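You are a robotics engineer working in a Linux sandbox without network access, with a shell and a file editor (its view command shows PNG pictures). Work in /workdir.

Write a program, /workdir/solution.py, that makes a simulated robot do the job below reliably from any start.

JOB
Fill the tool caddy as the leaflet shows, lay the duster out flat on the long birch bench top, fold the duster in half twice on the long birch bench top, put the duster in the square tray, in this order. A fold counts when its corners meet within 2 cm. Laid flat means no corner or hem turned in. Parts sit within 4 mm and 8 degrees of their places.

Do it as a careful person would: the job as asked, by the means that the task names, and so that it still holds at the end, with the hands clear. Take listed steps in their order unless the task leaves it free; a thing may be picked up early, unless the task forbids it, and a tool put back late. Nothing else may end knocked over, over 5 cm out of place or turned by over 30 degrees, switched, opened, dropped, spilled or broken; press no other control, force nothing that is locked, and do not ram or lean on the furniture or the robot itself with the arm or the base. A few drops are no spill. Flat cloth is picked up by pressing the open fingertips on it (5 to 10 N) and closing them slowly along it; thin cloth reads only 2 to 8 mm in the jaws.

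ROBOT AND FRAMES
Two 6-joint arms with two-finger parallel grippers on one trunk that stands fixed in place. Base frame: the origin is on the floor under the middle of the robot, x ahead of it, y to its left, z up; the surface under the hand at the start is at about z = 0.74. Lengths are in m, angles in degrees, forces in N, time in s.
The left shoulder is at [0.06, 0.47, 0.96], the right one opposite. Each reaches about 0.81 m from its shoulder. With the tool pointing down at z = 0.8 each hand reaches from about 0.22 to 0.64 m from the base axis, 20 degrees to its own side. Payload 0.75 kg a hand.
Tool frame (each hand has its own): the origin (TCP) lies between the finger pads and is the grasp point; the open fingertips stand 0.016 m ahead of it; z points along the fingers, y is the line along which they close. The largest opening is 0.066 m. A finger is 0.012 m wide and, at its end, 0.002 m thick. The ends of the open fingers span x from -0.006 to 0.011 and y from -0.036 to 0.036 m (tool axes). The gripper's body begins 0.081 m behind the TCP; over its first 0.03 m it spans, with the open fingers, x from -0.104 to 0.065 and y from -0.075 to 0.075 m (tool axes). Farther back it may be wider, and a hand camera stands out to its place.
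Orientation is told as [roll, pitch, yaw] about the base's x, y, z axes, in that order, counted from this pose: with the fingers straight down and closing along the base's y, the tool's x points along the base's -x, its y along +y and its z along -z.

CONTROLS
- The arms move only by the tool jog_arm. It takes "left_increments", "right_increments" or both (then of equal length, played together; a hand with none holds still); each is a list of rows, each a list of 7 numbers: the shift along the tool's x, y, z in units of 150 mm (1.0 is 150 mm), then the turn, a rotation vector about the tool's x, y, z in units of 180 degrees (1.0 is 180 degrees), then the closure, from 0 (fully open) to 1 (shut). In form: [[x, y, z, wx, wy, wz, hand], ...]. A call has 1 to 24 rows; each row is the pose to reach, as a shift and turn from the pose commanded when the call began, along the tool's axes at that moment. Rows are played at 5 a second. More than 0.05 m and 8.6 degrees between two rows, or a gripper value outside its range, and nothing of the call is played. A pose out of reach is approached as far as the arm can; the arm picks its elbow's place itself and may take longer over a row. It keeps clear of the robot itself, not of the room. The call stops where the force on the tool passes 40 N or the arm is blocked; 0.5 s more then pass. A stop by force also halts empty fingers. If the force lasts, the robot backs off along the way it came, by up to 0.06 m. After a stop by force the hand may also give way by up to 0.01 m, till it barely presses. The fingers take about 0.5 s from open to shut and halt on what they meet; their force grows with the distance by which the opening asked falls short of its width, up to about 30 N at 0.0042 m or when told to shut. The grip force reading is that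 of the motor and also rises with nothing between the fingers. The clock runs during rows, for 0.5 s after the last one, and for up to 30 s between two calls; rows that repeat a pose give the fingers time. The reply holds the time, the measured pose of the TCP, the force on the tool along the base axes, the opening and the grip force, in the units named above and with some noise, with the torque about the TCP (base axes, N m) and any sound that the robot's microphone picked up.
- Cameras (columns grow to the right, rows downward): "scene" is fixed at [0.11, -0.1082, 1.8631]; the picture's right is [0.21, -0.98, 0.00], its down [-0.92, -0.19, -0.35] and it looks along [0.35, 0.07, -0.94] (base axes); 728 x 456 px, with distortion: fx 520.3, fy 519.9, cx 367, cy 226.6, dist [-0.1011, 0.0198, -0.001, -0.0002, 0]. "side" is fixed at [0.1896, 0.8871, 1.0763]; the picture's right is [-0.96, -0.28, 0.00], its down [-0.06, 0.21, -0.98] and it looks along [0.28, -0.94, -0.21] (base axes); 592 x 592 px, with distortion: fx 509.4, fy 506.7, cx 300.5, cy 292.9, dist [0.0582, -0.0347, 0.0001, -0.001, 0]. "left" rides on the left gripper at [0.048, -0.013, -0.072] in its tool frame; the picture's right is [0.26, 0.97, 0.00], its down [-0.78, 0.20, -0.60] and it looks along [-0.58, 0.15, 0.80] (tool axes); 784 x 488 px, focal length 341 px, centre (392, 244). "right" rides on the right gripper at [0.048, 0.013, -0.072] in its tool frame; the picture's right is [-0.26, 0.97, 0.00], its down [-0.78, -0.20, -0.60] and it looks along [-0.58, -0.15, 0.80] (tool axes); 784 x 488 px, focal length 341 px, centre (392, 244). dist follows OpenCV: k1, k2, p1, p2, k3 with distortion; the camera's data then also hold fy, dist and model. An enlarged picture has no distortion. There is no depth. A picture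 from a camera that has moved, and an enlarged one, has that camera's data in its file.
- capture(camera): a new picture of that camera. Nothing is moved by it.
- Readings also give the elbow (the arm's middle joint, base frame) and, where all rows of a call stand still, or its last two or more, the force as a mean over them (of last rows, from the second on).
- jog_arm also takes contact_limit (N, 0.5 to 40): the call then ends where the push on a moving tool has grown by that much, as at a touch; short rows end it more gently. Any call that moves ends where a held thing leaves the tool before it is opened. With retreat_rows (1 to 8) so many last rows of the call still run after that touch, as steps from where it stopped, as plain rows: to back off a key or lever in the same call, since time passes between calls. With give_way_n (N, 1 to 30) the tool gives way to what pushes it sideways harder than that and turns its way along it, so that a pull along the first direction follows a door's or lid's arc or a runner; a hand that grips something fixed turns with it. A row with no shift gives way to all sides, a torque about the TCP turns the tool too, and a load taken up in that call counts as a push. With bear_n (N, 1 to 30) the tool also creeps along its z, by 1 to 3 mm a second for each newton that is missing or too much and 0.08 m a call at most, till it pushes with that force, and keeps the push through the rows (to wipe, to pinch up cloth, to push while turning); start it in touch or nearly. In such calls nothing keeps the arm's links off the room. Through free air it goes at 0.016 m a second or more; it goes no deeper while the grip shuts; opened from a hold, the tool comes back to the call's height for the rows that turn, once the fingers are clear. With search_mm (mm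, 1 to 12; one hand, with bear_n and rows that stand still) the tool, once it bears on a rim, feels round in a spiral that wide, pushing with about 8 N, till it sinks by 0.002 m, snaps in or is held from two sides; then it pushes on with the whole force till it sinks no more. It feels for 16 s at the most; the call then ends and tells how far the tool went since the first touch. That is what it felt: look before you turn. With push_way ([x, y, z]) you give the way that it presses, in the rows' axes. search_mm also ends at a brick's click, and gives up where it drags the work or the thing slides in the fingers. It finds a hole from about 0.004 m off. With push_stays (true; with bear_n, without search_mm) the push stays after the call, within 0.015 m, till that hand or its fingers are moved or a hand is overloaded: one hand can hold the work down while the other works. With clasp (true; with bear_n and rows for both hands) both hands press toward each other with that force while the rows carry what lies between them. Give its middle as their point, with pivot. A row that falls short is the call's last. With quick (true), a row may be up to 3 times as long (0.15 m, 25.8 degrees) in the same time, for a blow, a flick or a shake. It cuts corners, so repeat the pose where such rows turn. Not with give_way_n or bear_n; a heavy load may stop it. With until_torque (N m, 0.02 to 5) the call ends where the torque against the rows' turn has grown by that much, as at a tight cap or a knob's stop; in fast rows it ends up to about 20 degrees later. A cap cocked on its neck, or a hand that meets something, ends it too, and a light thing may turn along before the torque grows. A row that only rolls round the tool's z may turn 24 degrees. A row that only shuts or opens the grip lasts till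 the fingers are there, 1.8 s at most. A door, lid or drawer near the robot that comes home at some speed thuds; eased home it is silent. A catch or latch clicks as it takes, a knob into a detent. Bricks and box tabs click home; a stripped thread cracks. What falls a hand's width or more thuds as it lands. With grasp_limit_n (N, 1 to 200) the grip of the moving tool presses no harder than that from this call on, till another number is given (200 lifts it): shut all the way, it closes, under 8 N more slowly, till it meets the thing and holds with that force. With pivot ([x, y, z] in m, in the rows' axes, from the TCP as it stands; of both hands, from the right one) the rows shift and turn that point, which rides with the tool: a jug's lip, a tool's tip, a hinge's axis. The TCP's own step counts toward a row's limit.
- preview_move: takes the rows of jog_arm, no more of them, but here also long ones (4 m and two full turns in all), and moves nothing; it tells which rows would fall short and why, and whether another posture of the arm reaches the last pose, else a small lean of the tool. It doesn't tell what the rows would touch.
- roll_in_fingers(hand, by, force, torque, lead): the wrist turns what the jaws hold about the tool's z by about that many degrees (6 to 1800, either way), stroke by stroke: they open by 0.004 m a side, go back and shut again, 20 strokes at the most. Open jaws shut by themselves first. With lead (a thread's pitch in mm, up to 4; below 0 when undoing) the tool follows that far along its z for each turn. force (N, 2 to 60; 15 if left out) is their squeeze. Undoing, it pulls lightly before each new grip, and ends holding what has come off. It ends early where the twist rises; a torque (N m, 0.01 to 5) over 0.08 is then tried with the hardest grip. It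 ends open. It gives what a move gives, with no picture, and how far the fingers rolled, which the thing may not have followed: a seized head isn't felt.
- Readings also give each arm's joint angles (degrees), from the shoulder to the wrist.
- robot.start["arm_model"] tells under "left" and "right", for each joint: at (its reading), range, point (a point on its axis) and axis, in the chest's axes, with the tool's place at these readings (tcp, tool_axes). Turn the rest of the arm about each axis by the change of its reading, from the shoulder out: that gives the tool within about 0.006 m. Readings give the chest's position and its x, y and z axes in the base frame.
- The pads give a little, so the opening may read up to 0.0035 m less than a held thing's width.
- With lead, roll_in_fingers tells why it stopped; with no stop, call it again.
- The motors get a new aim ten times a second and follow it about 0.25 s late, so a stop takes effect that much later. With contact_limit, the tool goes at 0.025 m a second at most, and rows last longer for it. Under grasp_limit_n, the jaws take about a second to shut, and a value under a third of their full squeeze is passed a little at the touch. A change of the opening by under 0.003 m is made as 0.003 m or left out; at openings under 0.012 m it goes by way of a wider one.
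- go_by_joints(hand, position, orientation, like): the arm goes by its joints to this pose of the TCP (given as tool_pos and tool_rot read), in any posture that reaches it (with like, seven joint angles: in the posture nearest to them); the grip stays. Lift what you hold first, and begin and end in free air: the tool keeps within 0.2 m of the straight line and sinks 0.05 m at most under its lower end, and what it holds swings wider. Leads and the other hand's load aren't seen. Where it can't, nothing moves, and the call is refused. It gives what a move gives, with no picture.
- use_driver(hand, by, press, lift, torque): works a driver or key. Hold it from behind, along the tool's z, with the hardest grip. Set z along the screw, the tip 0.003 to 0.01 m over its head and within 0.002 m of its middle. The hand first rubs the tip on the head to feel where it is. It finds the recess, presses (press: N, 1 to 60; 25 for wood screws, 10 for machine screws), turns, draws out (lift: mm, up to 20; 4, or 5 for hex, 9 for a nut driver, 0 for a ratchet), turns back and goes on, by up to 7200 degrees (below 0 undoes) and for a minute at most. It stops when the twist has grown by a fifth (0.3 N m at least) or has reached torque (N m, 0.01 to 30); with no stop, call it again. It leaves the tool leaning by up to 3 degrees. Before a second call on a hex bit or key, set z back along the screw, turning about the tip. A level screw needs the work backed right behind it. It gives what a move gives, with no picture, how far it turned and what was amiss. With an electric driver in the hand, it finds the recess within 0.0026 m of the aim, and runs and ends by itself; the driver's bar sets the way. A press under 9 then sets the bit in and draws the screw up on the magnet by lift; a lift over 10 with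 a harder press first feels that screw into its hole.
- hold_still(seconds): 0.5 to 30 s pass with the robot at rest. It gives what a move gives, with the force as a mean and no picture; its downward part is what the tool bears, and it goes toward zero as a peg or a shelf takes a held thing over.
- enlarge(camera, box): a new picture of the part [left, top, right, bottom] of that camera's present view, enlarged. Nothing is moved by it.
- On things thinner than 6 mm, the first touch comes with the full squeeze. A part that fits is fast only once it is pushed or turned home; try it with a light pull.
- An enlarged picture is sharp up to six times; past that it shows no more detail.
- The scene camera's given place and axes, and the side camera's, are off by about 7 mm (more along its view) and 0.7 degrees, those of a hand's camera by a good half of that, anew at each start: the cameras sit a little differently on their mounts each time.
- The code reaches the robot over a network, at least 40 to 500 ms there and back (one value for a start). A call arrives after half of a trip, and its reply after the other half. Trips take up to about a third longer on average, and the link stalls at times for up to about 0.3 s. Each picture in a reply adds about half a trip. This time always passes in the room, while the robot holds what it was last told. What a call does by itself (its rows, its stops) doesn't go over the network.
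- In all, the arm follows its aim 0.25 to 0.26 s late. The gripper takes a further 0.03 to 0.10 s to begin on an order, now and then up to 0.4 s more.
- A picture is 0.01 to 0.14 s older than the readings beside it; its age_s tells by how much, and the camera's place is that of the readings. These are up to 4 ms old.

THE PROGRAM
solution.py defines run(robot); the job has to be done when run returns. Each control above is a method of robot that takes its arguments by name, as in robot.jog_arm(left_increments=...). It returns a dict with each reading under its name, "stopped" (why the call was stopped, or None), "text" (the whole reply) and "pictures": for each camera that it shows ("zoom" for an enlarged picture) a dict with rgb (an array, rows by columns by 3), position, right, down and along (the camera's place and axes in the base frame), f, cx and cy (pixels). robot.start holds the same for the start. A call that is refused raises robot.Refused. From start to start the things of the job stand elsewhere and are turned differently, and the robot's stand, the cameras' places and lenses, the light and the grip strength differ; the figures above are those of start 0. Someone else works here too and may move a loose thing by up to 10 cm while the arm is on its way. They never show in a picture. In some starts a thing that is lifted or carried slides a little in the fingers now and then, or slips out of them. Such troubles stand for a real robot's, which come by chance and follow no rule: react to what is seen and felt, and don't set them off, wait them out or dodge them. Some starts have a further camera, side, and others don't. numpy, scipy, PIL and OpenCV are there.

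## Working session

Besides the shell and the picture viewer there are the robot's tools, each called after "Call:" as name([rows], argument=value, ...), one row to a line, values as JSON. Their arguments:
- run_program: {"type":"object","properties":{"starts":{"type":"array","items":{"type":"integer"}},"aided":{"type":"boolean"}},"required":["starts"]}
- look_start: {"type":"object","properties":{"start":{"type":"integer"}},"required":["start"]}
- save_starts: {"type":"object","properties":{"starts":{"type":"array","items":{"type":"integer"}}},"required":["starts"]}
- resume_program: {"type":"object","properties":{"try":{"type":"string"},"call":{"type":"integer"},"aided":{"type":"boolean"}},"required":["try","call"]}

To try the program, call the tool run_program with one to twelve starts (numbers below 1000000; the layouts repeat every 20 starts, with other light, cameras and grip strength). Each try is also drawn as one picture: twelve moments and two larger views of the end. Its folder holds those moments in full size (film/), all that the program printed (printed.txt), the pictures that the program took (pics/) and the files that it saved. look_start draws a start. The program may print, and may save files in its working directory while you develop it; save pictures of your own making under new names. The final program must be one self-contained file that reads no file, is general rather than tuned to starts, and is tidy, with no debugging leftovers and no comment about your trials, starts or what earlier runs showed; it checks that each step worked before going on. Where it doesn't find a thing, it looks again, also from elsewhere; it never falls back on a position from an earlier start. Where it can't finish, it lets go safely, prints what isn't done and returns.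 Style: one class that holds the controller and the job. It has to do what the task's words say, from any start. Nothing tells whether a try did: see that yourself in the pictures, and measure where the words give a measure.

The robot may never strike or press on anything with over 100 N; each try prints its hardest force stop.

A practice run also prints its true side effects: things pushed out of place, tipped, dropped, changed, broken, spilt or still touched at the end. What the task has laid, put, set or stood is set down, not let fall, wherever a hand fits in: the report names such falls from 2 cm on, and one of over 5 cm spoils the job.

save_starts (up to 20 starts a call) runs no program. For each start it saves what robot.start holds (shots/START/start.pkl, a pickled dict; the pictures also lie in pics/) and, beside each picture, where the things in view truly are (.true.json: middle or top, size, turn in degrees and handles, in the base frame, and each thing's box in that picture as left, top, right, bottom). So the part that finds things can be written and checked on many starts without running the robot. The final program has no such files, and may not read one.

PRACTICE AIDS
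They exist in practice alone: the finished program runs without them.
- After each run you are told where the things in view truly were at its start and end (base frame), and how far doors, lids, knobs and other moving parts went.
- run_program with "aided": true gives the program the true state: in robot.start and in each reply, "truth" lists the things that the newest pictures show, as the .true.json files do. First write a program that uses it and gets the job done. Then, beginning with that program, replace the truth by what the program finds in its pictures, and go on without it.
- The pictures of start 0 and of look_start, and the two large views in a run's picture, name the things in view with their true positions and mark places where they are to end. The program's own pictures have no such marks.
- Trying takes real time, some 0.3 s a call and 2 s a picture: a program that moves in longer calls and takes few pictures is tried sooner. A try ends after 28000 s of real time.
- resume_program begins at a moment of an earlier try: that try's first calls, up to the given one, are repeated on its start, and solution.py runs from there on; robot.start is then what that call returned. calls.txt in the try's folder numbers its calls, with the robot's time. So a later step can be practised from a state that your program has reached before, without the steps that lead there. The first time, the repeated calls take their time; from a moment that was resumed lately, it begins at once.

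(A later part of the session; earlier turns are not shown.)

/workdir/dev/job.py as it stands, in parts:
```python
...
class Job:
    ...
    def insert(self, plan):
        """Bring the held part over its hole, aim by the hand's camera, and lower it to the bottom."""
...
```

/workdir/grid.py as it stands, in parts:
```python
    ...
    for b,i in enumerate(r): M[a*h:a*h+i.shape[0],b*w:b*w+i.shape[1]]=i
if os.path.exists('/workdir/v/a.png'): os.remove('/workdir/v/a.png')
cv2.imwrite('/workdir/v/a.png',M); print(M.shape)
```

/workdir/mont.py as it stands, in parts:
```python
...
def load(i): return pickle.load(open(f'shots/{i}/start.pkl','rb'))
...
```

```bash
cd /workdir; for d in runs/026* runs/027* runs/028*; do tail -n +3 $d/out.txt | cut -c1-170; done; cat > rows.py <<'E'
import sys,glob,cv2,numpy as np,os
# rows.py height pattern run1 run2...: one row per run folder
H=int(sys.argv[1]); rows=[]
for r in sys.argv[3:]:
  for d in sorted(glob.glob(f'/workdir/runs/{r}*')):
    ims=[]
    for f in sorted({f for p in sys.argv[2].split(',') for f in glob.glob(f'{d}/s[0-9]*{p}*.png')}):
        im=cv2.imread(f); im=cv2.resize(im,None,fx=H/im.shape[0],fy=H/im.shape[0],interpolation=cv2.INTER_AREA); cv2.putText(im,f.split('/')[-1][1:-4],(3,13),0,.45,(0,0,255),1,cv2.LINE_AA); ims.append(im[:H])
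    if ims: rows.append(np.hstack(ims))
W=max(r.shape[1] for r in rows)
if os.path.exists('/workdir/v/a.png'): os.remove('/workdir/v/a.png')
cv2.imwrite('/workdir/v/a.png',np.vstack([np.pad(r,((0,0),(0,W-r.shape[1]),(0,0))) for r in rows]))
E
python rows.py 170 _l,_r,16?_see 026 027 028
```

```text
[134 367s 25r] pinch left corner 2 22 lean 0/0 w 2.0
[134 367s 25r] pinch right corner 1 20 lean 0/0 w 1.5
[136 367s 29r] pinch l tip [ 7. 16.  2.] corner [ -1. -18.  -1.] r tip [  8. 283.   4.] corner [-2.  9. 13.]
[139 372s 39r] up l tip [-13.  18. 131.] corner [ -0. -17.  -0.] r tip [-12. 281. 135.] corner [ 1. 10. 14.]
[140 372s 41r] see 0.83 open 0.73 top 0.889 [[198, 285, 1], [-10, 290, 149], [-13, 1, 131], [176, -3, 2]] quad [[-59, 52], [-39, 307], [197, 284], [174, -3]]
[143 379s 58r] down l tip [148.  12.   9.] corner [ -1. -18.  -3.] r tip [167. 273.   6.] corner [ 1. 10. 12.]
[146 388s 74r] open l tip [148.  10.   6.] corner [ -9. -14.   5.] r tip [168. 273.   5.] corner [ 7. 10. 12.]
[149 392s 84r] stroke l tip [172.  11.   8.] corner [  5. -15.  -7.] r tip [194. 268.   4.] corner [ 7. 10. 12.]
[153 405s 95r] see 0.49 open 0.51 top 0.76 [[222, 278, 1], [212, 277, 5], [161, -8, 20], [178, -5, 1]] quad [[33, 7], [80, 303], [221, 278], [174, -5]]
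[153 405s 95r] MARK f1
[133 363s 19r] STOP stopped in row 15 (right hand): the held thing left the tool; the commanded pose is now the measured one
[135 366s 26r] pinch left corner 2 19 lean 0/0 w 1.8
[135 366s 26r] pinch right corner 1 19 lean 0/0 w 1.5
[137 366s 30r] pinch l tip [-3. 18.  2.] corner [ -0. -11.  11.] r tip [ -2. 280.   6.] corner [-2.  7. 12.]
[140 371s 38r] up l tip [-15.  18. 133.] corner [ -0. -11.  11.] r tip [-12. 280. 136.] corner [ 0.  8. 13.]
[141 371s 40r] see 0.82 open 0.72 top 0.889 [[197, 292, 1], [-11, 288, 149], [-15, 7, 144], [184, 3, 6]] quad [[-56, 53], [-40, 307], [196, 291], [180, 1]]
[144 378s 56r] down l tip [161.  19.   6.] corner [ -1. -13.   9.] r tip [176. 276.   7.] corner [ 0.  8. 11.]
[147 382s 66r] open l tip [161.  19.   6.] corner [-1. -7. 11.] r tip [176. 276.   7.] corner [ 6.  8. 10.]
[150 386s 76r] stroke l tip [180.  20.   4.] corner [-2. -8. 12.] r tip [202. 274.   4.] corner [ 8.  9. 11.]
[154 399s 86r] see 0.49 open 0.5 top 0.758 [[222, 289, 1], [215, 288, 5], [210, 10, 10], [204, 1, 3]] quad [[71, 2], [78, 302], [222, 287], [201, 1]]
[154 399s 86r] MARK f1
[135 362s 20r] pinch left corner 2 24 lean 0/0 w 2.0
[135 362s 20r] pinch right corner 1 18 lean 0/0 w 8.5
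[137 362s 24r] pinch l tip [21. 19.  2.] corner [-13. -19.  -2.] r tip [ 20. 282.   3.] corner [-15.  12.  -2.]
[140 366s 34r] up l tip [-14.  19. 137.] corner [ -9. -15. -13.] r tip [-12. 281. 137.] corner [-15.  14.  -6.]
[141 366s 36r] see 0.7 open 0.62 top 0.89 [[162, 295, 1], [-28, 296, 131], [-23, 4, 125], [152, 5, 7]] quad [[-59, 55], [-61, 293], [160, 297], [151, 9]]
[144 374s 51r] down l tip [118.  24.  10.] corner [-15. -16.  -7.] r tip [121. 281.  11.] corner [-15.  18.  -1.]
[147 378s 59r] open l tip [117.  23.   9.] corner [-20. -13.  -5.] r tip [122. 281.  12.] corner [-25.  10.   1.]
[150 382s 69r] stroke l tip [146.  22.   8.] corner [ -7. -19.  -7.] r tip [152. 282.   5.] corner [-23.  13.  -2.]
[154 395s 80r] see 0.46 open 0.47 top 0.759 [[203, 286, 1], [165, 292, 19], [103, 11, 8], [138, 3, 4]] quad [[11, 25], [75, 321], [202, 285], [135, 4]]
[154 395s 80r] MARK f1
```

View /workdir/v/a.png

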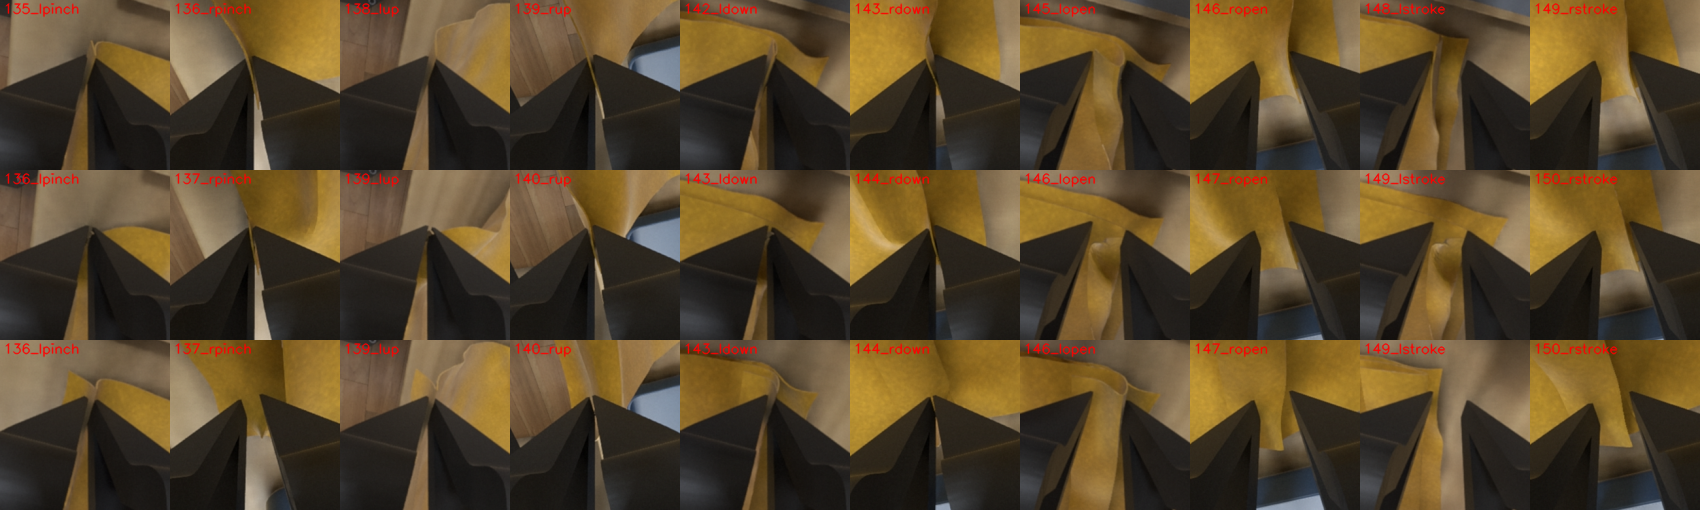

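```bash
cd /workdir && cat > jl.py <<'E'
import pickle,sys,numpy as np
sys.path.insert(0,'/workdir/dev')
log,views,keep=pickle.load(open(f'runs/{sys.argv[1]}/log.pkl','rb')); h=sys.argv[4] if len(sys.argv)>4 else 'left'
print(keep['origin'])
for i in range(int(sys.argv[2])-1,min(len(log),int(sys.argv[3]))):
    c,kw,r=log[i]; j=r.get(h+'_joint angles')
    print(i+1,c[:3],len(kw.get(h+'_increments',[])),r.get('clock'),r.get(h+'_tool_pos'),j and [round(x) for x in j[:2]+j[3:]],r.get(h+'_gripper_width'),(r.get('stopped') or '')[:60])
E
python jl.py 025_start11 56 66; grep -h pinch runs/025_start11/out.txt runs/025_start1/out.txt; python jl.py 025_start1 57 70
```

```text
[ 0.29516671 -0.0611709   0.74      ]
56 jog 1 121.7 [0.3173, -0.0874, 0.762] [68, 61, 48, -8, 60, 16] 0.036 
57 jog 18 135.8 [0.3207, -0.0877, 0.7546] [67, 61, 49, -9, 58, 17] 0.002 
58 jog 4 137.2 [0.3165, -0.0852, 0.7559] [68, 62, 48, -8, 61, 17] 0.002 
59 jog 8 139.5 [0.3205, -0.0873, 0.8862] [66, 54, 38, -3, 77, 12] 0.0017 
60 jog 8 141.8 [0.3602, -0.0706, 0.9918] [62, 43, 40, -3, 75, -12] 0.0017 
61 jog 9 144.3 [0.4058, -0.0734, 1.0894] [58, 37, 38, -3, 65, -36] 0.0017 
62 jog 1 145.2 [0.4051, -0.0675, 1.0853] [58, 36, 39, -4, 67, -37] 0.0017 
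63 jog 24 146.8 [0.4316, -0.0551, 1.0531] [55, 51, 15, -1, 84, -40] 0.0017 
[43 86s 90r] pinch right corner 2 27 lean 0/0 w 2.3
[58 137s 178r] pinch left corner 2 30 lean 14/0 w 2.0
[58 137s 178r] pinch right corner 1 13 lean 0/0 w 2.3
[43 102s 104r] pinch right corner 1 28 lean 14/180 w 2.0
[58 147s 176r] pinch left corner 1 26 lean 21/-45 w 2.0
[58 147s 176r] pinch right corner 2 32 lean 0/0 w 4.0
[77 200s 260r] pinch right corner 3 28 lean 0/0 w 2.2
[91 244s 324r] pinch left corner 3 19 lean 21/-30 w 2.4
[91 244s 324r] pinch right corner 0 32 lean 0/0 w 2.4
[ 0.28461862 -0.07024901  0.74      ]
57 jog 3 145.6 [0.3107, -0.1167, 0.7623] [67, 58, 56, 0, 43, 1] 0.0046 
58 jog 1 146.9 [0.3099, -0.1164, 0.7621] [67, 58, 56, 0, 44, 1] 0.002 
59 jog 8 149.4 [0.3155, -0.1181, 0.9022] [66, 54, 36, 2, 71, 0] 0.002 
60 jog 8 151.9 [0.3335, -0.0963, 0.9637] [64, 46, 39, 2, 74, -25] 0.002 
61 jog 8 154.5 [0.3657, -0.0873, 1.0275] [61, 40, 40, 2, 69, -51] 0.002 
62 jog 9 157.2 [0.4039, -0.0927, 1.0952] [58, 36, 40, 2, 58, -77] 0.002 
63 jog 1 158.4 [0.4038, -0.0859, 1.1014] [58, 36, 39, 2, 61, -78] 0.002 
64 jog 1 159.5 [0.4016, -0.0817, 1.0985] [58, 36, 39, 2, 63, -78] 0.002 
65 jog 24 162.8 [0.4526, 0.0149, 0.9933] [48, 56, 12, 5, 100, -90] 0.0018 stopped in row 12 (right hand): the arm was blocked; the com
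66 jog 24 165.0 [0.4582, 0.0285, 0.9864] [46, 55, 16, 4, 100, -91] 0.002 stopped in row 7 (right hand): the arm was blocked; the comm
67 jog 24 167.2 [0.4592, 0.0336, 0.9809] [46, 55, 16, 4, 101, -92] 0.002 stopped in row 7 (right hand): the arm was blocked; the comm
68 jog 3 168.9 [0.4576, 0.0362, 0.9806] [46, 54, 18, 4, 101, -92] 0.024 
69 jog 5 170.8 [0.4577, 0.0366, 1.0488] [46, 39, 35, 4, 87, -92] 0.024 
70 jog 24 176.7 [0.1762, 0.1816, 1.0417] [69, -12, 106, -2, 81, -24] 0.024 
```

```bash
cd /workdir && ls && wc -l parts/*.py && cat parts/00_head.py parts/10_motion.py
```

```text
an1.py
an2.py
an3.py
brief.py
build.py
cl.py
dev
grid.py
jl.py
mont.py
parts
pics
pnp.pkl
rows.py
runs
shots
solution.py
start0
t1.py
t2.py
t3.py
t4.py
t5.py
t6.py
t7.py
t8.py
t9.py
tile.py
v
  217 parts/00_head.py
  272 parts/10_motion.py
  246 parts/20_camera.py
  105 parts/30_parts.py
  186 parts/40_caddy.py
  200 parts/50_cloth_moves.py
   69 parts/60_flatten.py
   60 parts/70_fold.py
 1355 total
"""Fill the tool caddy, then flatten the duster, fold it twice and put it in the tray.

Lengths are in metres, angles in radians unless a name says otherwise, and poses are
4 x 4 matrices in the base frame.
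"""
from itertools import permutations, product
from types import SimpleNamespace as Record

import cv2
import numpy as np
from scipy import ndimage
from scipy.optimize import least_squares
from scipy.spatial.transform import Rotation

# The robot.
HANDS = ("left", "right")
SIDE = {"left": -1.0, "right": 1.0}
DEGREE = np.pi / 180
UP = np.array([0.0, 0.0, 1.0])
FINGERS_DOWN = np.diag([-1.0, 1.0, -1.0])
FLANGE = np.array([[0.0, 0.0, 1.0], [0.0, 1.0, 0.0], [-1.0, 0.0, 0.0]])
JOINT_LOW = DEGREE * np.array([-165, -95, 34, -100, 20, -168])
JOINT_HIGH = DEGREE * np.array([165, 64, 165, 100, 120, 168])
JOINT_PLAY = DEGREE * np.array([[-0.3, -0.75, -0.4, -0.14, -0.14, -0.14],
                                [0.3, 0.5, 0.3, 0.14, 0.14, 0.14]])
JOINT_GIVE = 0.42 * DEGREE
PARKED = DEGREE * np.array([80, -20, 115, 0, 85, 0])
STAND = (0.2, 0.85)
FULL_OPENING = 0.066
FINGERTIP = 0.016
HAND_CAMERA = np.array([0.048, 0.0, -0.072])

# The bench and the things on it.
BENCH = 0.74
BOARD = np.array([0.30, 0.25, 0.009])
CADDY = np.array([0.092, 0.172, 0.034])
BOARD_TOP = BENCH + BOARD[2]
CADDY_TOP = BOARD_TOP + CADDY[2]
TRAY = np.array([0.23, 0.23, 0.025])
WOOD = np.array([0.28, -0.42])
GREY = np.array([-0.03, 0.05])
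# The caddy's holes as the leaflet shows them from above, and the coloured rings round them.
HOLES = {
    "red tube": (0.023, -0.056), "blue tube": (0.023, 0.0), "black tube": (0.023, 0.056),
    "yellow tube": (-0.023, 0.056), "dropper": (-0.023, 0.0), "punch": (-0.023, -0.056),
}
RINGS = {
    "red tube": (0.01685, (0.90, 0.46)), "blue tube": (0.01685, (-0.96, 1.13)),
    "black tube": (0.01685, (-0.27, 0.46)), "yellow tube": (0.01685, (-0.07, -0.77)),
    "punch": (0.01285, (-1.04, 0.31)),
}
# The parts, in the leaflet's order. Each is a profile of (height, half width, material up to there).
PARTS = {colour + " tube": [(0, 0.012, colour), (0.001, 0.013, colour), (0.032, 0.013, colour),
                            (0.049, 0.013, "white"), (0.067, 0.0133, colour), (0.068, 0.0124, colour),
                            (0.068, 0, colour)] for colour in ("red", "blue", "black", "yellow")}
PARTS["dropper"] = [(0, 0.0105, "cream"), (0.0015, 0.012, "cream"), (0.0505, 0.012, "cream"),
                    (0.052, 0.0105, "cream"), (0.052, 0.0075, "cream"), (0.0615, 0.0075, "white"),
                    (0.066, 0.0032, "white"), (0.08, 0.0016, "white"), (0.08, 0, "white")]
PARTS["punch"] = [(0, 0.0078, "teal"), (0.0012, 0.009, "teal"), (0.0505, 0.009, "teal"),
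                  (0.0595, 0.004, "teal"), (0.0595, 0.002, "teal"), (0.084, 0.002, "steel"),
                  (0.084, 0, "steel")]
# Materials: their tint, how pale it may look, and the range of their brightness (see shades).
MATERIALS = {
    "red": (1.15, 0.05, 0.4, 3.8, 5.2), "blue": (-0.68, 0.72, 0.5, 4.0, 5.3),
    "yellow": (0.22, -1.22, 0.55, 4.0, 5.3), "teal": (-0.82, -0.03, 0.5, 4.0, 5.1),
    "black": (0.02, 0.01, 0, 3.0, 4.2), "white": (0.02, -0.04, 0, 5.15, 6.0),
    "cream": (0.09, -0.34, 0.85, 4.6, 5.5), "steel": (0.01, -0.04, 0, 4.2, 5.1),
}
HOLE_DEPTH = 0.024
GRIP_HEIGHT = 0.05
DUSTER = 0.30
CORNERS = np.array([(-1, 1, 0), (-1, -1, 0), (1, -1, 0), (1, 1, 0)])


def turn(vector):
    """The rotation matrix of a rotation vector."""
    return cv2.Rodrigues(np.array(vector, float))[0]


def turn_of(axes):
    """The rotation vector of a rotation matrix."""
    return Rotation.from_matrix(axes).as_rotvec()


def frame(position=(0, 0, 0), axes=np.eye(3)):
    pose = np.eye(4)
    pose[:3, :3], pose[:3, 3] = axes, position
    return pose


def nudge(six):
    """The pose made of a shift and a rotation vector."""
    return frame(six[:3], turn(six[3:]))


def difference(start, end):
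    """The shift and rotation vector from one pose to another, in the axes of the first."""
    step = np.linalg.inv(start) @ end
    return np.r_[step[:3, 3], turn_of(step[:3, :3])]


def carry(pose, points):
    return np.asarray(points) @ pose[:3, :3].T + pose[:3, 3]


def shifted(pose, shift):
    return frame(pose[:3, 3] + shift, pose[:3, :3])


def at_height(point, height):
    return np.array([point[0], point[1], height])


def pointing(yaw=0.0, lean=0.0, roll=0.0):
    """Tool axes with the fingers down, leaning toward the heading yaw."""
    return turn([0, 0, yaw]) @ turn([0, -lean, 0]) @ turn([roll, 0, 0]) @ FINGERS_DOWN


def length(vectors):
    return np.linalg.norm(vectors, axis=-1)


def unit(vectors):
    return vectors / np.maximum(length(vectors), 1e-12)[..., None]


def heading(vector):
    return np.arctan2(vector[1], vector[0])


def wrapped(angle):
    return (angle + np.pi) % (2 * np.pi) - np.pi


def spin(angle):
    return frame(axes=turn(angle * UP))


def circle(count):
    angles = np.arange(count) * 2 * np.pi / count
    return np.c_[np.cos(angles), np.sin(angles), np.zeros(count)]


def shades(rgb, blur=0.7):
    """Per pixel: log red over green, log blue over green, and log brightness."""
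    logs = np.log(cv2.GaussianBlur(rgb.astype(np.float32), (0, 0), blur) + 10)
    red, green, blue = cv2.split(logs)
    return cv2.merge([red - green, blue - green, (red + green + blue) / 3])


def likeness(colours, materials):
    """From 0 to 1, how well shades fit rows of the table of materials."""
    materials = np.asarray(materials)
    tint, bright = materials[..., :2], colours[..., 2]
    share = np.clip((colours[..., :2] * tint).sum(-1) / (tint ** 2).sum(-1), materials[..., 2], 1.15)
    hue = length(colours[..., :2] - share[..., None] * tint) / (0.11 + 0.08 * length(tint))
    light = (bright - np.clip(bright, materials[..., 3], materials[..., 4])) / 0.25
    return np.nan_to_num(np.exp(-(hue ** 2 + light ** 2) / 2))


def project(view, points, pose=None):
    """The pixels of points in a view, whose camera may be given another pose."""
    pose = view.pose if pose is None else pose
    local = (np.asarray(points) - pose[:3, 3]) @ pose[:3, :3]
    plane = local[..., :2] / np.maximum(local[..., 2:], 1e-3)
    if view.bend is not None:
        square = np.minimum((plane ** 2).sum(-1, keepdims=True), 2.0)
        plane = plane * (1 + view.bend[0] * square + view.bend[1] * square ** 2)
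    return plane * view.focal + view.centre


def sample(image, pixels):
    """The image's values at pixels, NaN outside it."""
    count = pixels.size // 2
    grid = np.resize(pixels.astype(np.float32), (count // 1000 + 1, 1000, 2))
    values = cv2.remap(image, grid, None, cv2.INTER_LINEAR, borderValue=(np.nan,) * 4)
    return values.reshape(-1, *image.shape[2:])[:count].reshape(pixels.shape[:-1] + image.shape[2:])


def ground(low, high, height, cell):
    """A grid of points on a level plane; rows go along x and columns along y."""
    x, y = np.meshgrid(np.arange(low[0], high[0], cell), np.arange(low[1], high[1], cell),
                       indexing="ij")
    return np.dstack([x, y, np.full_like(x, height)])


def annulus(inner, outer, cell):
    """A filter kernel that averages between two radii."""
    reach = int(0.026 / cell)
    radius = np.hypot(*np.mgrid[-reach:reach + 1, -reach:reach + 1]) * cell
    kernel = ((radius >= inner) & (radius <= outer)).astype(np.float32)
    return kernel / kernel.sum()


def mesh(profile):
    """The facets of a part, and each facet's four borders, which run anticlockwise round it."""
    rims = [(0, 0, profile[0][2])]
    for height, radius, material in profile:
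        pieces = 1 + int((height - rims[-1][0]) / 0.007)
        rims += [(*rim, material) for rim in np.linspace(rims[-1][:2], (height, radius), pieces + 1)[1:]]
    spokes = circle(24)
    square = np.minimum(1 / np.abs(spokes).max(1, keepdims=True), 1.34)
    corners = np.array([spokes * radius * (square if material == "cream" and radius > 0.01 else 1)
                        + height * UP for height, radius, material in rims])
    onward = np.roll(corners, -1, 1)
    starts = np.array([corners[:-1], onward[:-1], onward[1:], corners[1:]]).reshape(4, -1, 3)
    index = np.arange(starts.shape[1]).reshape(-1, 24)
    beyond = np.array([np.r_[index[:1], index[:-1]], np.roll(index, -1, 1),
                       np.r_[index[1:], index[-1:]], np.roll(index, 1, 1)]).ravel()
    middles, normals = starts.mean(0), np.cross(starts[2] - starts[0], starts[3] - starts[1])
    own = np.tile(index.ravel(), 4)
    materials = np.repeat([MATERIALS[material] for *_, material in rims[1:]], 24, 0)
    return Record(height=profile[-1][0], radius=profile[1][1], middles=middles, normals=normals,
                  own=own, beyond=beyond, materials=materials[own],
                  differ=(materials[own] != materials[beyond]).any(1),
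                  convex=((middles[beyond] - middles[own]) * normals[own]).sum(1) < 1e-12,
                  ends=np.stack([starts, np.roll(starts, -1, 0)], 2).reshape(-1, 2, 3))

class Job:
    """The arms' controller and the job. A step that cannot be done raises RuntimeError."""

    def __init__(self, robot):
        self.robot = robot
        self.state = robot.start
        self.links = {hand: self.measure_links(hand) for hand in HANDS}
        self.offsets = {hand: np.zeros(6) for hand in HANDS}
        self.lead = {hand: np.zeros(6) for hand in HANDS}
        self.closure = {hand: 0.0 for hand in HANDS}
        self.mounts = {camera: np.zeros(6) for camera in HANDS + ("scene",)}
        self.casts = {camera: np.zeros(3, np.float32) for camera in self.mounts}
        self.scene = None
        self.scene = self.view("scene", robot.start["pictures"]["scene"])
        self.sightings = []
        self.caddy = self.board = self.tray = self.origin = None
        self.parts = {}
        self.pleats, self.released, self.misses = {}, [], 0
        self.chance = np.random.default_rng(1)
        self.shapes = {name: mesh(profile) for name, profile in PARTS.items()}

    # ---- Kinematics ----

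    def measure_links(self, hand):
        model = self.robot.start["arm_model"][hand]
        shoulder, elbow, wrist = np.array(model["point"])[[1, 3, 5]]
        upper = elbow - shoulder
        outward = upper @ turn([0, 0, SIDE[hand] * model["at"][0] * DEGREE])[:, 0]
        return Record(shoulder=shoulder + self.state["chest position"], upper=length(upper),
                      crook=np.arctan2(outward, upper[2]) - model["at"][1] * DEGREE,
                      fore=length(wrist - elbow), hand=length(model["tcp"] - wrist))

    def forward(self, hand, joints):
        """The tool's pose at six joint angles."""
        links, side = self.links[hand], SIDE[hand]
        waist = turn([0, 0, side * joints[0]])
        fore = waist @ turn([0, joints[1] + joints[2] - np.pi / 2, 0])
        axes = (fore @ turn([side * joints[3], 0, 0]) @ turn([0, joints[4], 0])
                @ turn([side * joints[5], 0, 0]) @ FLANGE)
        upper = waist @ turn([0, joints[1] + links.crook, 0]) @ UP
        return frame(links.shoulder + links.upper * upper + links.fore * fore[:, 0]
                     + links.hand * axes[:, 2], axes)

    def inverse(self, hand, pose):
        """The joint angles for a tool pose; out of reach, the arm is stretched toward it."""
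        links, side = self.links[hand], SIDE[hand]
        wrist = pose[:3, 3] - links.hand * pose[:3, 2] - links.shoulder
        cosine = (wrist @ wrist - links.upper ** 2 - links.fore ** 2) / (2 * links.upper * links.fore)
        bend = np.arccos(np.clip(cosine, -1, 1))
        raised = np.arctan2(length(wrist[:2]), wrist[2]) - np.arctan2(
            links.fore * np.sin(bend), links.upper + links.fore * np.cos(bend))
        fore = turn([0, 0, heading(wrist)]) @ turn([0, raised + bend - np.pi / 2, 0])
        rest = fore.T @ pose[:3, :3] @ FLANGE.T
        return np.array([side * heading(wrist), raised - links.crook, bend + links.crook,
                         side * np.arctan2(rest[1, 0], -rest[2, 0]),
                         np.arccos(np.clip(rest[0, 0], -1, 1)),
                         side * np.arctan2(rest[0, 1], rest[0, 2])])

    def slack(self, hand, *poses):
        """How far the joints stay from their limits at these poses; negative if out of reach."""
        joints = np.array([self.inverse(hand, pose) for pose in poses])
        return min((joints - JOINT_LOW).min(), (JOINT_HIGH - joints).min())

    def read_joints(self, hand):
        angles = Rotation.from_euler("xyz", self.state[hand + "_tool_rot"], degrees=True)
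        return self.inverse(hand, frame(self.state[hand + "_tool_pos"],
                                        angles.as_matrix() @ FINGERS_DOWN))

    def joints(self, hand):
        return self.read_joints(hand) + self.offsets[hand]

    def pose(self, hand):
        """Where the tool truly is, as far as the calibration tells."""
        return self.forward(hand, self.joints(hand))

    def opening(self, hand):
        return self.state[hand + "_gripper_width"]

    # ---- Motion ----

    def call(self, control, **arguments):
        reply = getattr(self.robot, control)(**arguments)
        if "left_tool_pos" in reply:
            self.state = reply
        return reply

    def play(self, courses, closures=None, **options):
        """Play rows of joint angles for one or both hands; tells why they were stopped, if so.

        Friction leaves each joint behind its command, so the command is kept ahead by that play.
        """
        courses = self.subdivide({hand: np.c_[course, np.broadcast_to(
            (closures or self.closure)[hand], len(course))] for hand, course in courses.items()})
        count = len(next(iter(courses.values())))
        for first in range(0, count, 24):
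            rows, aims = {}, {}
            for hand, course in courses.items():
                last, lead, wanted = self.joints(hand), self.lead[hand], self.lead[hand]
                start = self.forward(hand, last + lead - self.offsets[hand])
                rows[hand + "_increments"] = []
                for joints, grip in zip(course[first:first + 24, :6], course[first:first + 24, 6]):
                    wanted = np.clip(wanted + 3 * (joints - last), np.minimum(wanted, JOINT_PLAY[0]),
                                     np.maximum(wanted, JOINT_PLAY[1]))
                    lead = lead + np.clip(wanted - lead, -0.7 * DEGREE, 0.7 * DEGREE)
                    step = difference(start, self.forward(hand, joints + lead - self.offsets[hand]))
                    rows[hand + "_increments"].append(
                        np.r_[step[:3] / 0.15, step[3:] / np.pi, grip].tolist())
                    last, aims[hand] = joints, (joints + lead, float(grip))
            stopped = self.call("jog_arm", **rows, **options)["stopped"]
            for hand, (aim, grip) in aims.items():
                self.lead[hand] = np.clip(aim - self.joints(hand), *JOINT_PLAY) * (not stopped)
                self.lead[hand][1:3] = self.strain(hand)
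                self.closure[hand] = grip
            if stopped:
                return stopped
        return None

    def subdivide(self, courses):
        """Put rows in between wherever a course would step farther than a row may."""
        courses = {hand: np.vstack([np.r_[self.joints(hand), course[0, 6]], course])
                   for hand, course in courses.items()}
        count = len(next(iter(courses.values())))
        pieces = [max(self.rows_needed(hand, np.linspace(*course[row:row + 2, :6], 3), 0.036, 6.4)
                      for hand, course in courses.items()) for row in range(count - 1)]
        times = [row + piece / many for row, many in enumerate(pieces) for piece in range(1, many + 1)]
        return {hand: np.array([np.interp(times, range(count), column) for column in course.T]).T
                for hand, course in courses.items()}

    def strain(self, hand):
        """How far the shoulder's and elbow's commands lead the joints, judged by the force."""
        links, joints = self.links[hand], self.joints(hand)
        waist = turn([0, 0, SIDE[hand] * joints[0]])
        elbow = links.shoulder + links.upper * waist @ turn([0, joints[1] + links.crook, 0]) @ UP
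        levers = carry(self.pose(hand), -links.hand * UP) - [links.shoulder, elbow]
        return -JOINT_GIVE * np.cross(levers, self.state[hand + "_wrist_force"]) @ waist[:, 1]

    def eased(self, hand, pose, pivot=0.0, margin=-0.04):
        """The pose, tilted outward about a point of the tool's axis until it is within reach."""
        point = carry(pose, pivot * UP)
        hinge = np.cross(unit(at_height(point - self.links[hand].shoulder, 0)), UP)
        best = (-np.inf, pose)
        for tilt in range(80):
            axes = turn(hinge * tilt * DEGREE) @ pose[:3, :3]
            tilted = frame(point - pivot * axes[:, 2], axes)
            slack = self.slack(hand, tilted)
            if slack > best[0]:
                best = (slack, tilted)
            if slack > margin:
                break
        return best[1]

    def between(self, hand, start, end, fractions):
        """Joint rows along a straight line, turning the way that the wrist can follow."""
        change = self.inverse(hand, end) - self.inverse(hand, start)
        spin = SIDE[hand] * (change[0] - change[5]) * UP
        tilt = turn_of(turn(-spin) @ end[:3, :3] @ start[:3, :3].T)
        margin = min(-0.04, self.slack(hand, start, end) - 0.01)
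        poses = [frame(start[:3, 3] + part * (end[:3, 3] - start[:3, 3]),
                       turn(part * spin) @ turn(part * tilt) @ start[:3, :3]) for part in fractions]
        return [self.inverse(hand, self.eased(hand, pose, margin=margin)) for pose in poses]

    def rows_needed(self, hand, course, stride, degrees=5.5):
        poses = [self.forward(hand, joints) for joints in course]
        steps = np.array([difference(a, b) for a, b in zip(poses, poses[1:])])
        size = max(length(steps[:, :3]).max() / stride, length(steps[:, 3:]).max() / DEGREE / degrees)
        return max(1, int(np.ceil(size * len(steps) - 0.01)))

    def move(self, paths, stride=0.031, **options):
        """Take hands through their waypoints together, in straight lines."""
        paths = {hand: [self.pose(hand)] + list(np.reshape(path, (-1, 4, 4)))
                 for hand, path in paths.items()}
        courses = {hand: [] for hand in paths}
        legs = len(next(iter(paths.values()))) - 1
        for leg in range(legs):
            ends = {hand: path[leg:leg + 2] for hand, path in paths.items()}
            count = max(self.rows_needed(hand, self.between(hand, *pair, np.linspace(0, 1, 7)), stride)
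                        for hand, pair in ends.items())
            fractions = np.arange(1, count + 1) / count
            if leg == 0 and count > 2:
                fractions = np.r_[0.35 / count, fractions]
            if leg == legs - 1 and count > 1:
                fractions = np.r_[fractions[:-1], 1 - 0.3 / count, 1, 1]
            for hand, pair in ends.items():
                courses[hand] += self.between(hand, *pair, fractions)
        return self.play(courses, **options)

    def settle(self, goals, tolerance=0.003, tries=3):
        """Correct small misses until the hands rest at their goals; tells the miss that is left."""
        for left in range(tries, -1, -1):
            misses = {hand: difference(goal, self.pose(hand)) for hand, goal in goals.items()}
            misses = {hand: np.hypot(length(miss[:3]), 0.05 * length(miss[3:]))
                      for hand, miss in misses.items()}
            off = {hand: goals[hand] for hand in goals if misses[hand] > tolerance}
            if not off or not left:
                return max(misses.values())
            self.move(off)

    def trim(self, hand, spot, target, tolerance=0.001, tries=5):
        """Swing the wrist, which has the least play, until a spot of the tool is over a target."""
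        for _ in range(tries):
            pose = self.pose(hand)
            miss = at_height(target - carry(pose, spot), 0)
            if length(miss) < tolerance:
                return
            wrist = carry(pose, -self.links[hand].hand * UP)
            lever = carry(pose, spot) - wrist
            swing = turn(0.7 * np.cross(UP, miss) / lever[2])
            self.move({hand: frame(wrist + swing @ (pose[:3, 3] - wrist), swing @ pose[:3, :3])})

    def creep(self, hand, spot, shift):
        """Shift a spot of the tool a little; sideways by swinging the wrist, which has least play."""
        pose = self.pose(hand)
        point = carry(pose, spot)
        lever = point - carry(pose, -self.links[hand].hand * UP)
        swing = turn(np.cross(UP, shift) / min(lever[2], -0.15))
        axes = swing @ pose[:3, :3]
        step = difference(pose, frame(point + shift - axes @ spot, axes))
        count = 1 + int(length(shift) / 0.003)
        return self.call("jog_arm", **{hand + "_increments": [
            [*map(float, np.r_[step[:3] / 0.15, step[3:] / np.pi] * row / count), self.closure[hand]]
            for row in range(1, count + 1)]})["stopped"]

    def lower(self, hand, spot, target, tolerance, gate=0.0):
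        """Lower a spot of the tool to a target in small steps; tells how far above it that ended.

        The spot is kept over the target, and passes the height `gate` only once it is well so.
        It ends early where the arm no longer follows, which means a light touch.
        """
        lag, waits = 0.0, 0
        miss = target - carry(self.pose(hand), spot)
        for _ in range(30):
            height, aside = -miss[2], at_height(miss, 0)
            if height < 0.0015 or lag > (0.004 if self.strain(hand)[0] > 1.6 * DEGREE else 0.012):
                break
            down = min(np.clip(0.5 * abs(height - gate), 0.003, 0.012), height + 0.001)
            if height < gate - 0.003:
                aside *= length(aside) > 0.002
            elif height < gate + 0.006 and length(aside) > tolerance and waits < 5:
                down, waits = 0.0005, waits + 1
            if self.creep(hand, spot, 0.7 * aside - down * UP):
                break
            miss = target - carry(self.pose(hand), spot)
            lag = max(0.0, lag + down - (height + miss[2]))
        self.lead[hand][1:3] = self.strain(hand)
        return -miss[2]

    def set_opening(self, hands, width, rows=2, **options):
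        for_all = np.full(rows, 1 - width / FULL_OPENING)
        return self.play({hand: [self.joints(hand)] * rows for hand in hands},
                         {hand: for_all for hand in hands}, **options)

    def route(self, hand, goal, height):
        """Waypoints up to a safe height, across and down."""
        here = self.pose(hand)
        return [self.eased(hand, shifted(pose, UP * max(0, height - pose[2, 3])))
                for pose in (here, goal)] + [goal]

    def travel(self, goals, height=0.93, tolerance=0.004):
        """Bring hands to their goals over the top of everything on the bench."""
        stopped = self.move({hand: self.route(hand, goal, height) for hand, goal in goals.items()})
        if not stopped:
            self.settle(goals, tolerance)
        return stopped

    def park(self, *hands):
        """Take hands back over the robot's own stand, out of the scene camera's way."""
        goals = {hand: self.forward(hand, PARKED) for hand in hands}
        goals = {hand: goal for hand, goal in goals.items()
                 if length(goal[:3, 3] - self.pose(hand)[:3, 3]) > 0.03}
        if goals:
            self.travel(goals, 0.97, 0.03)
```

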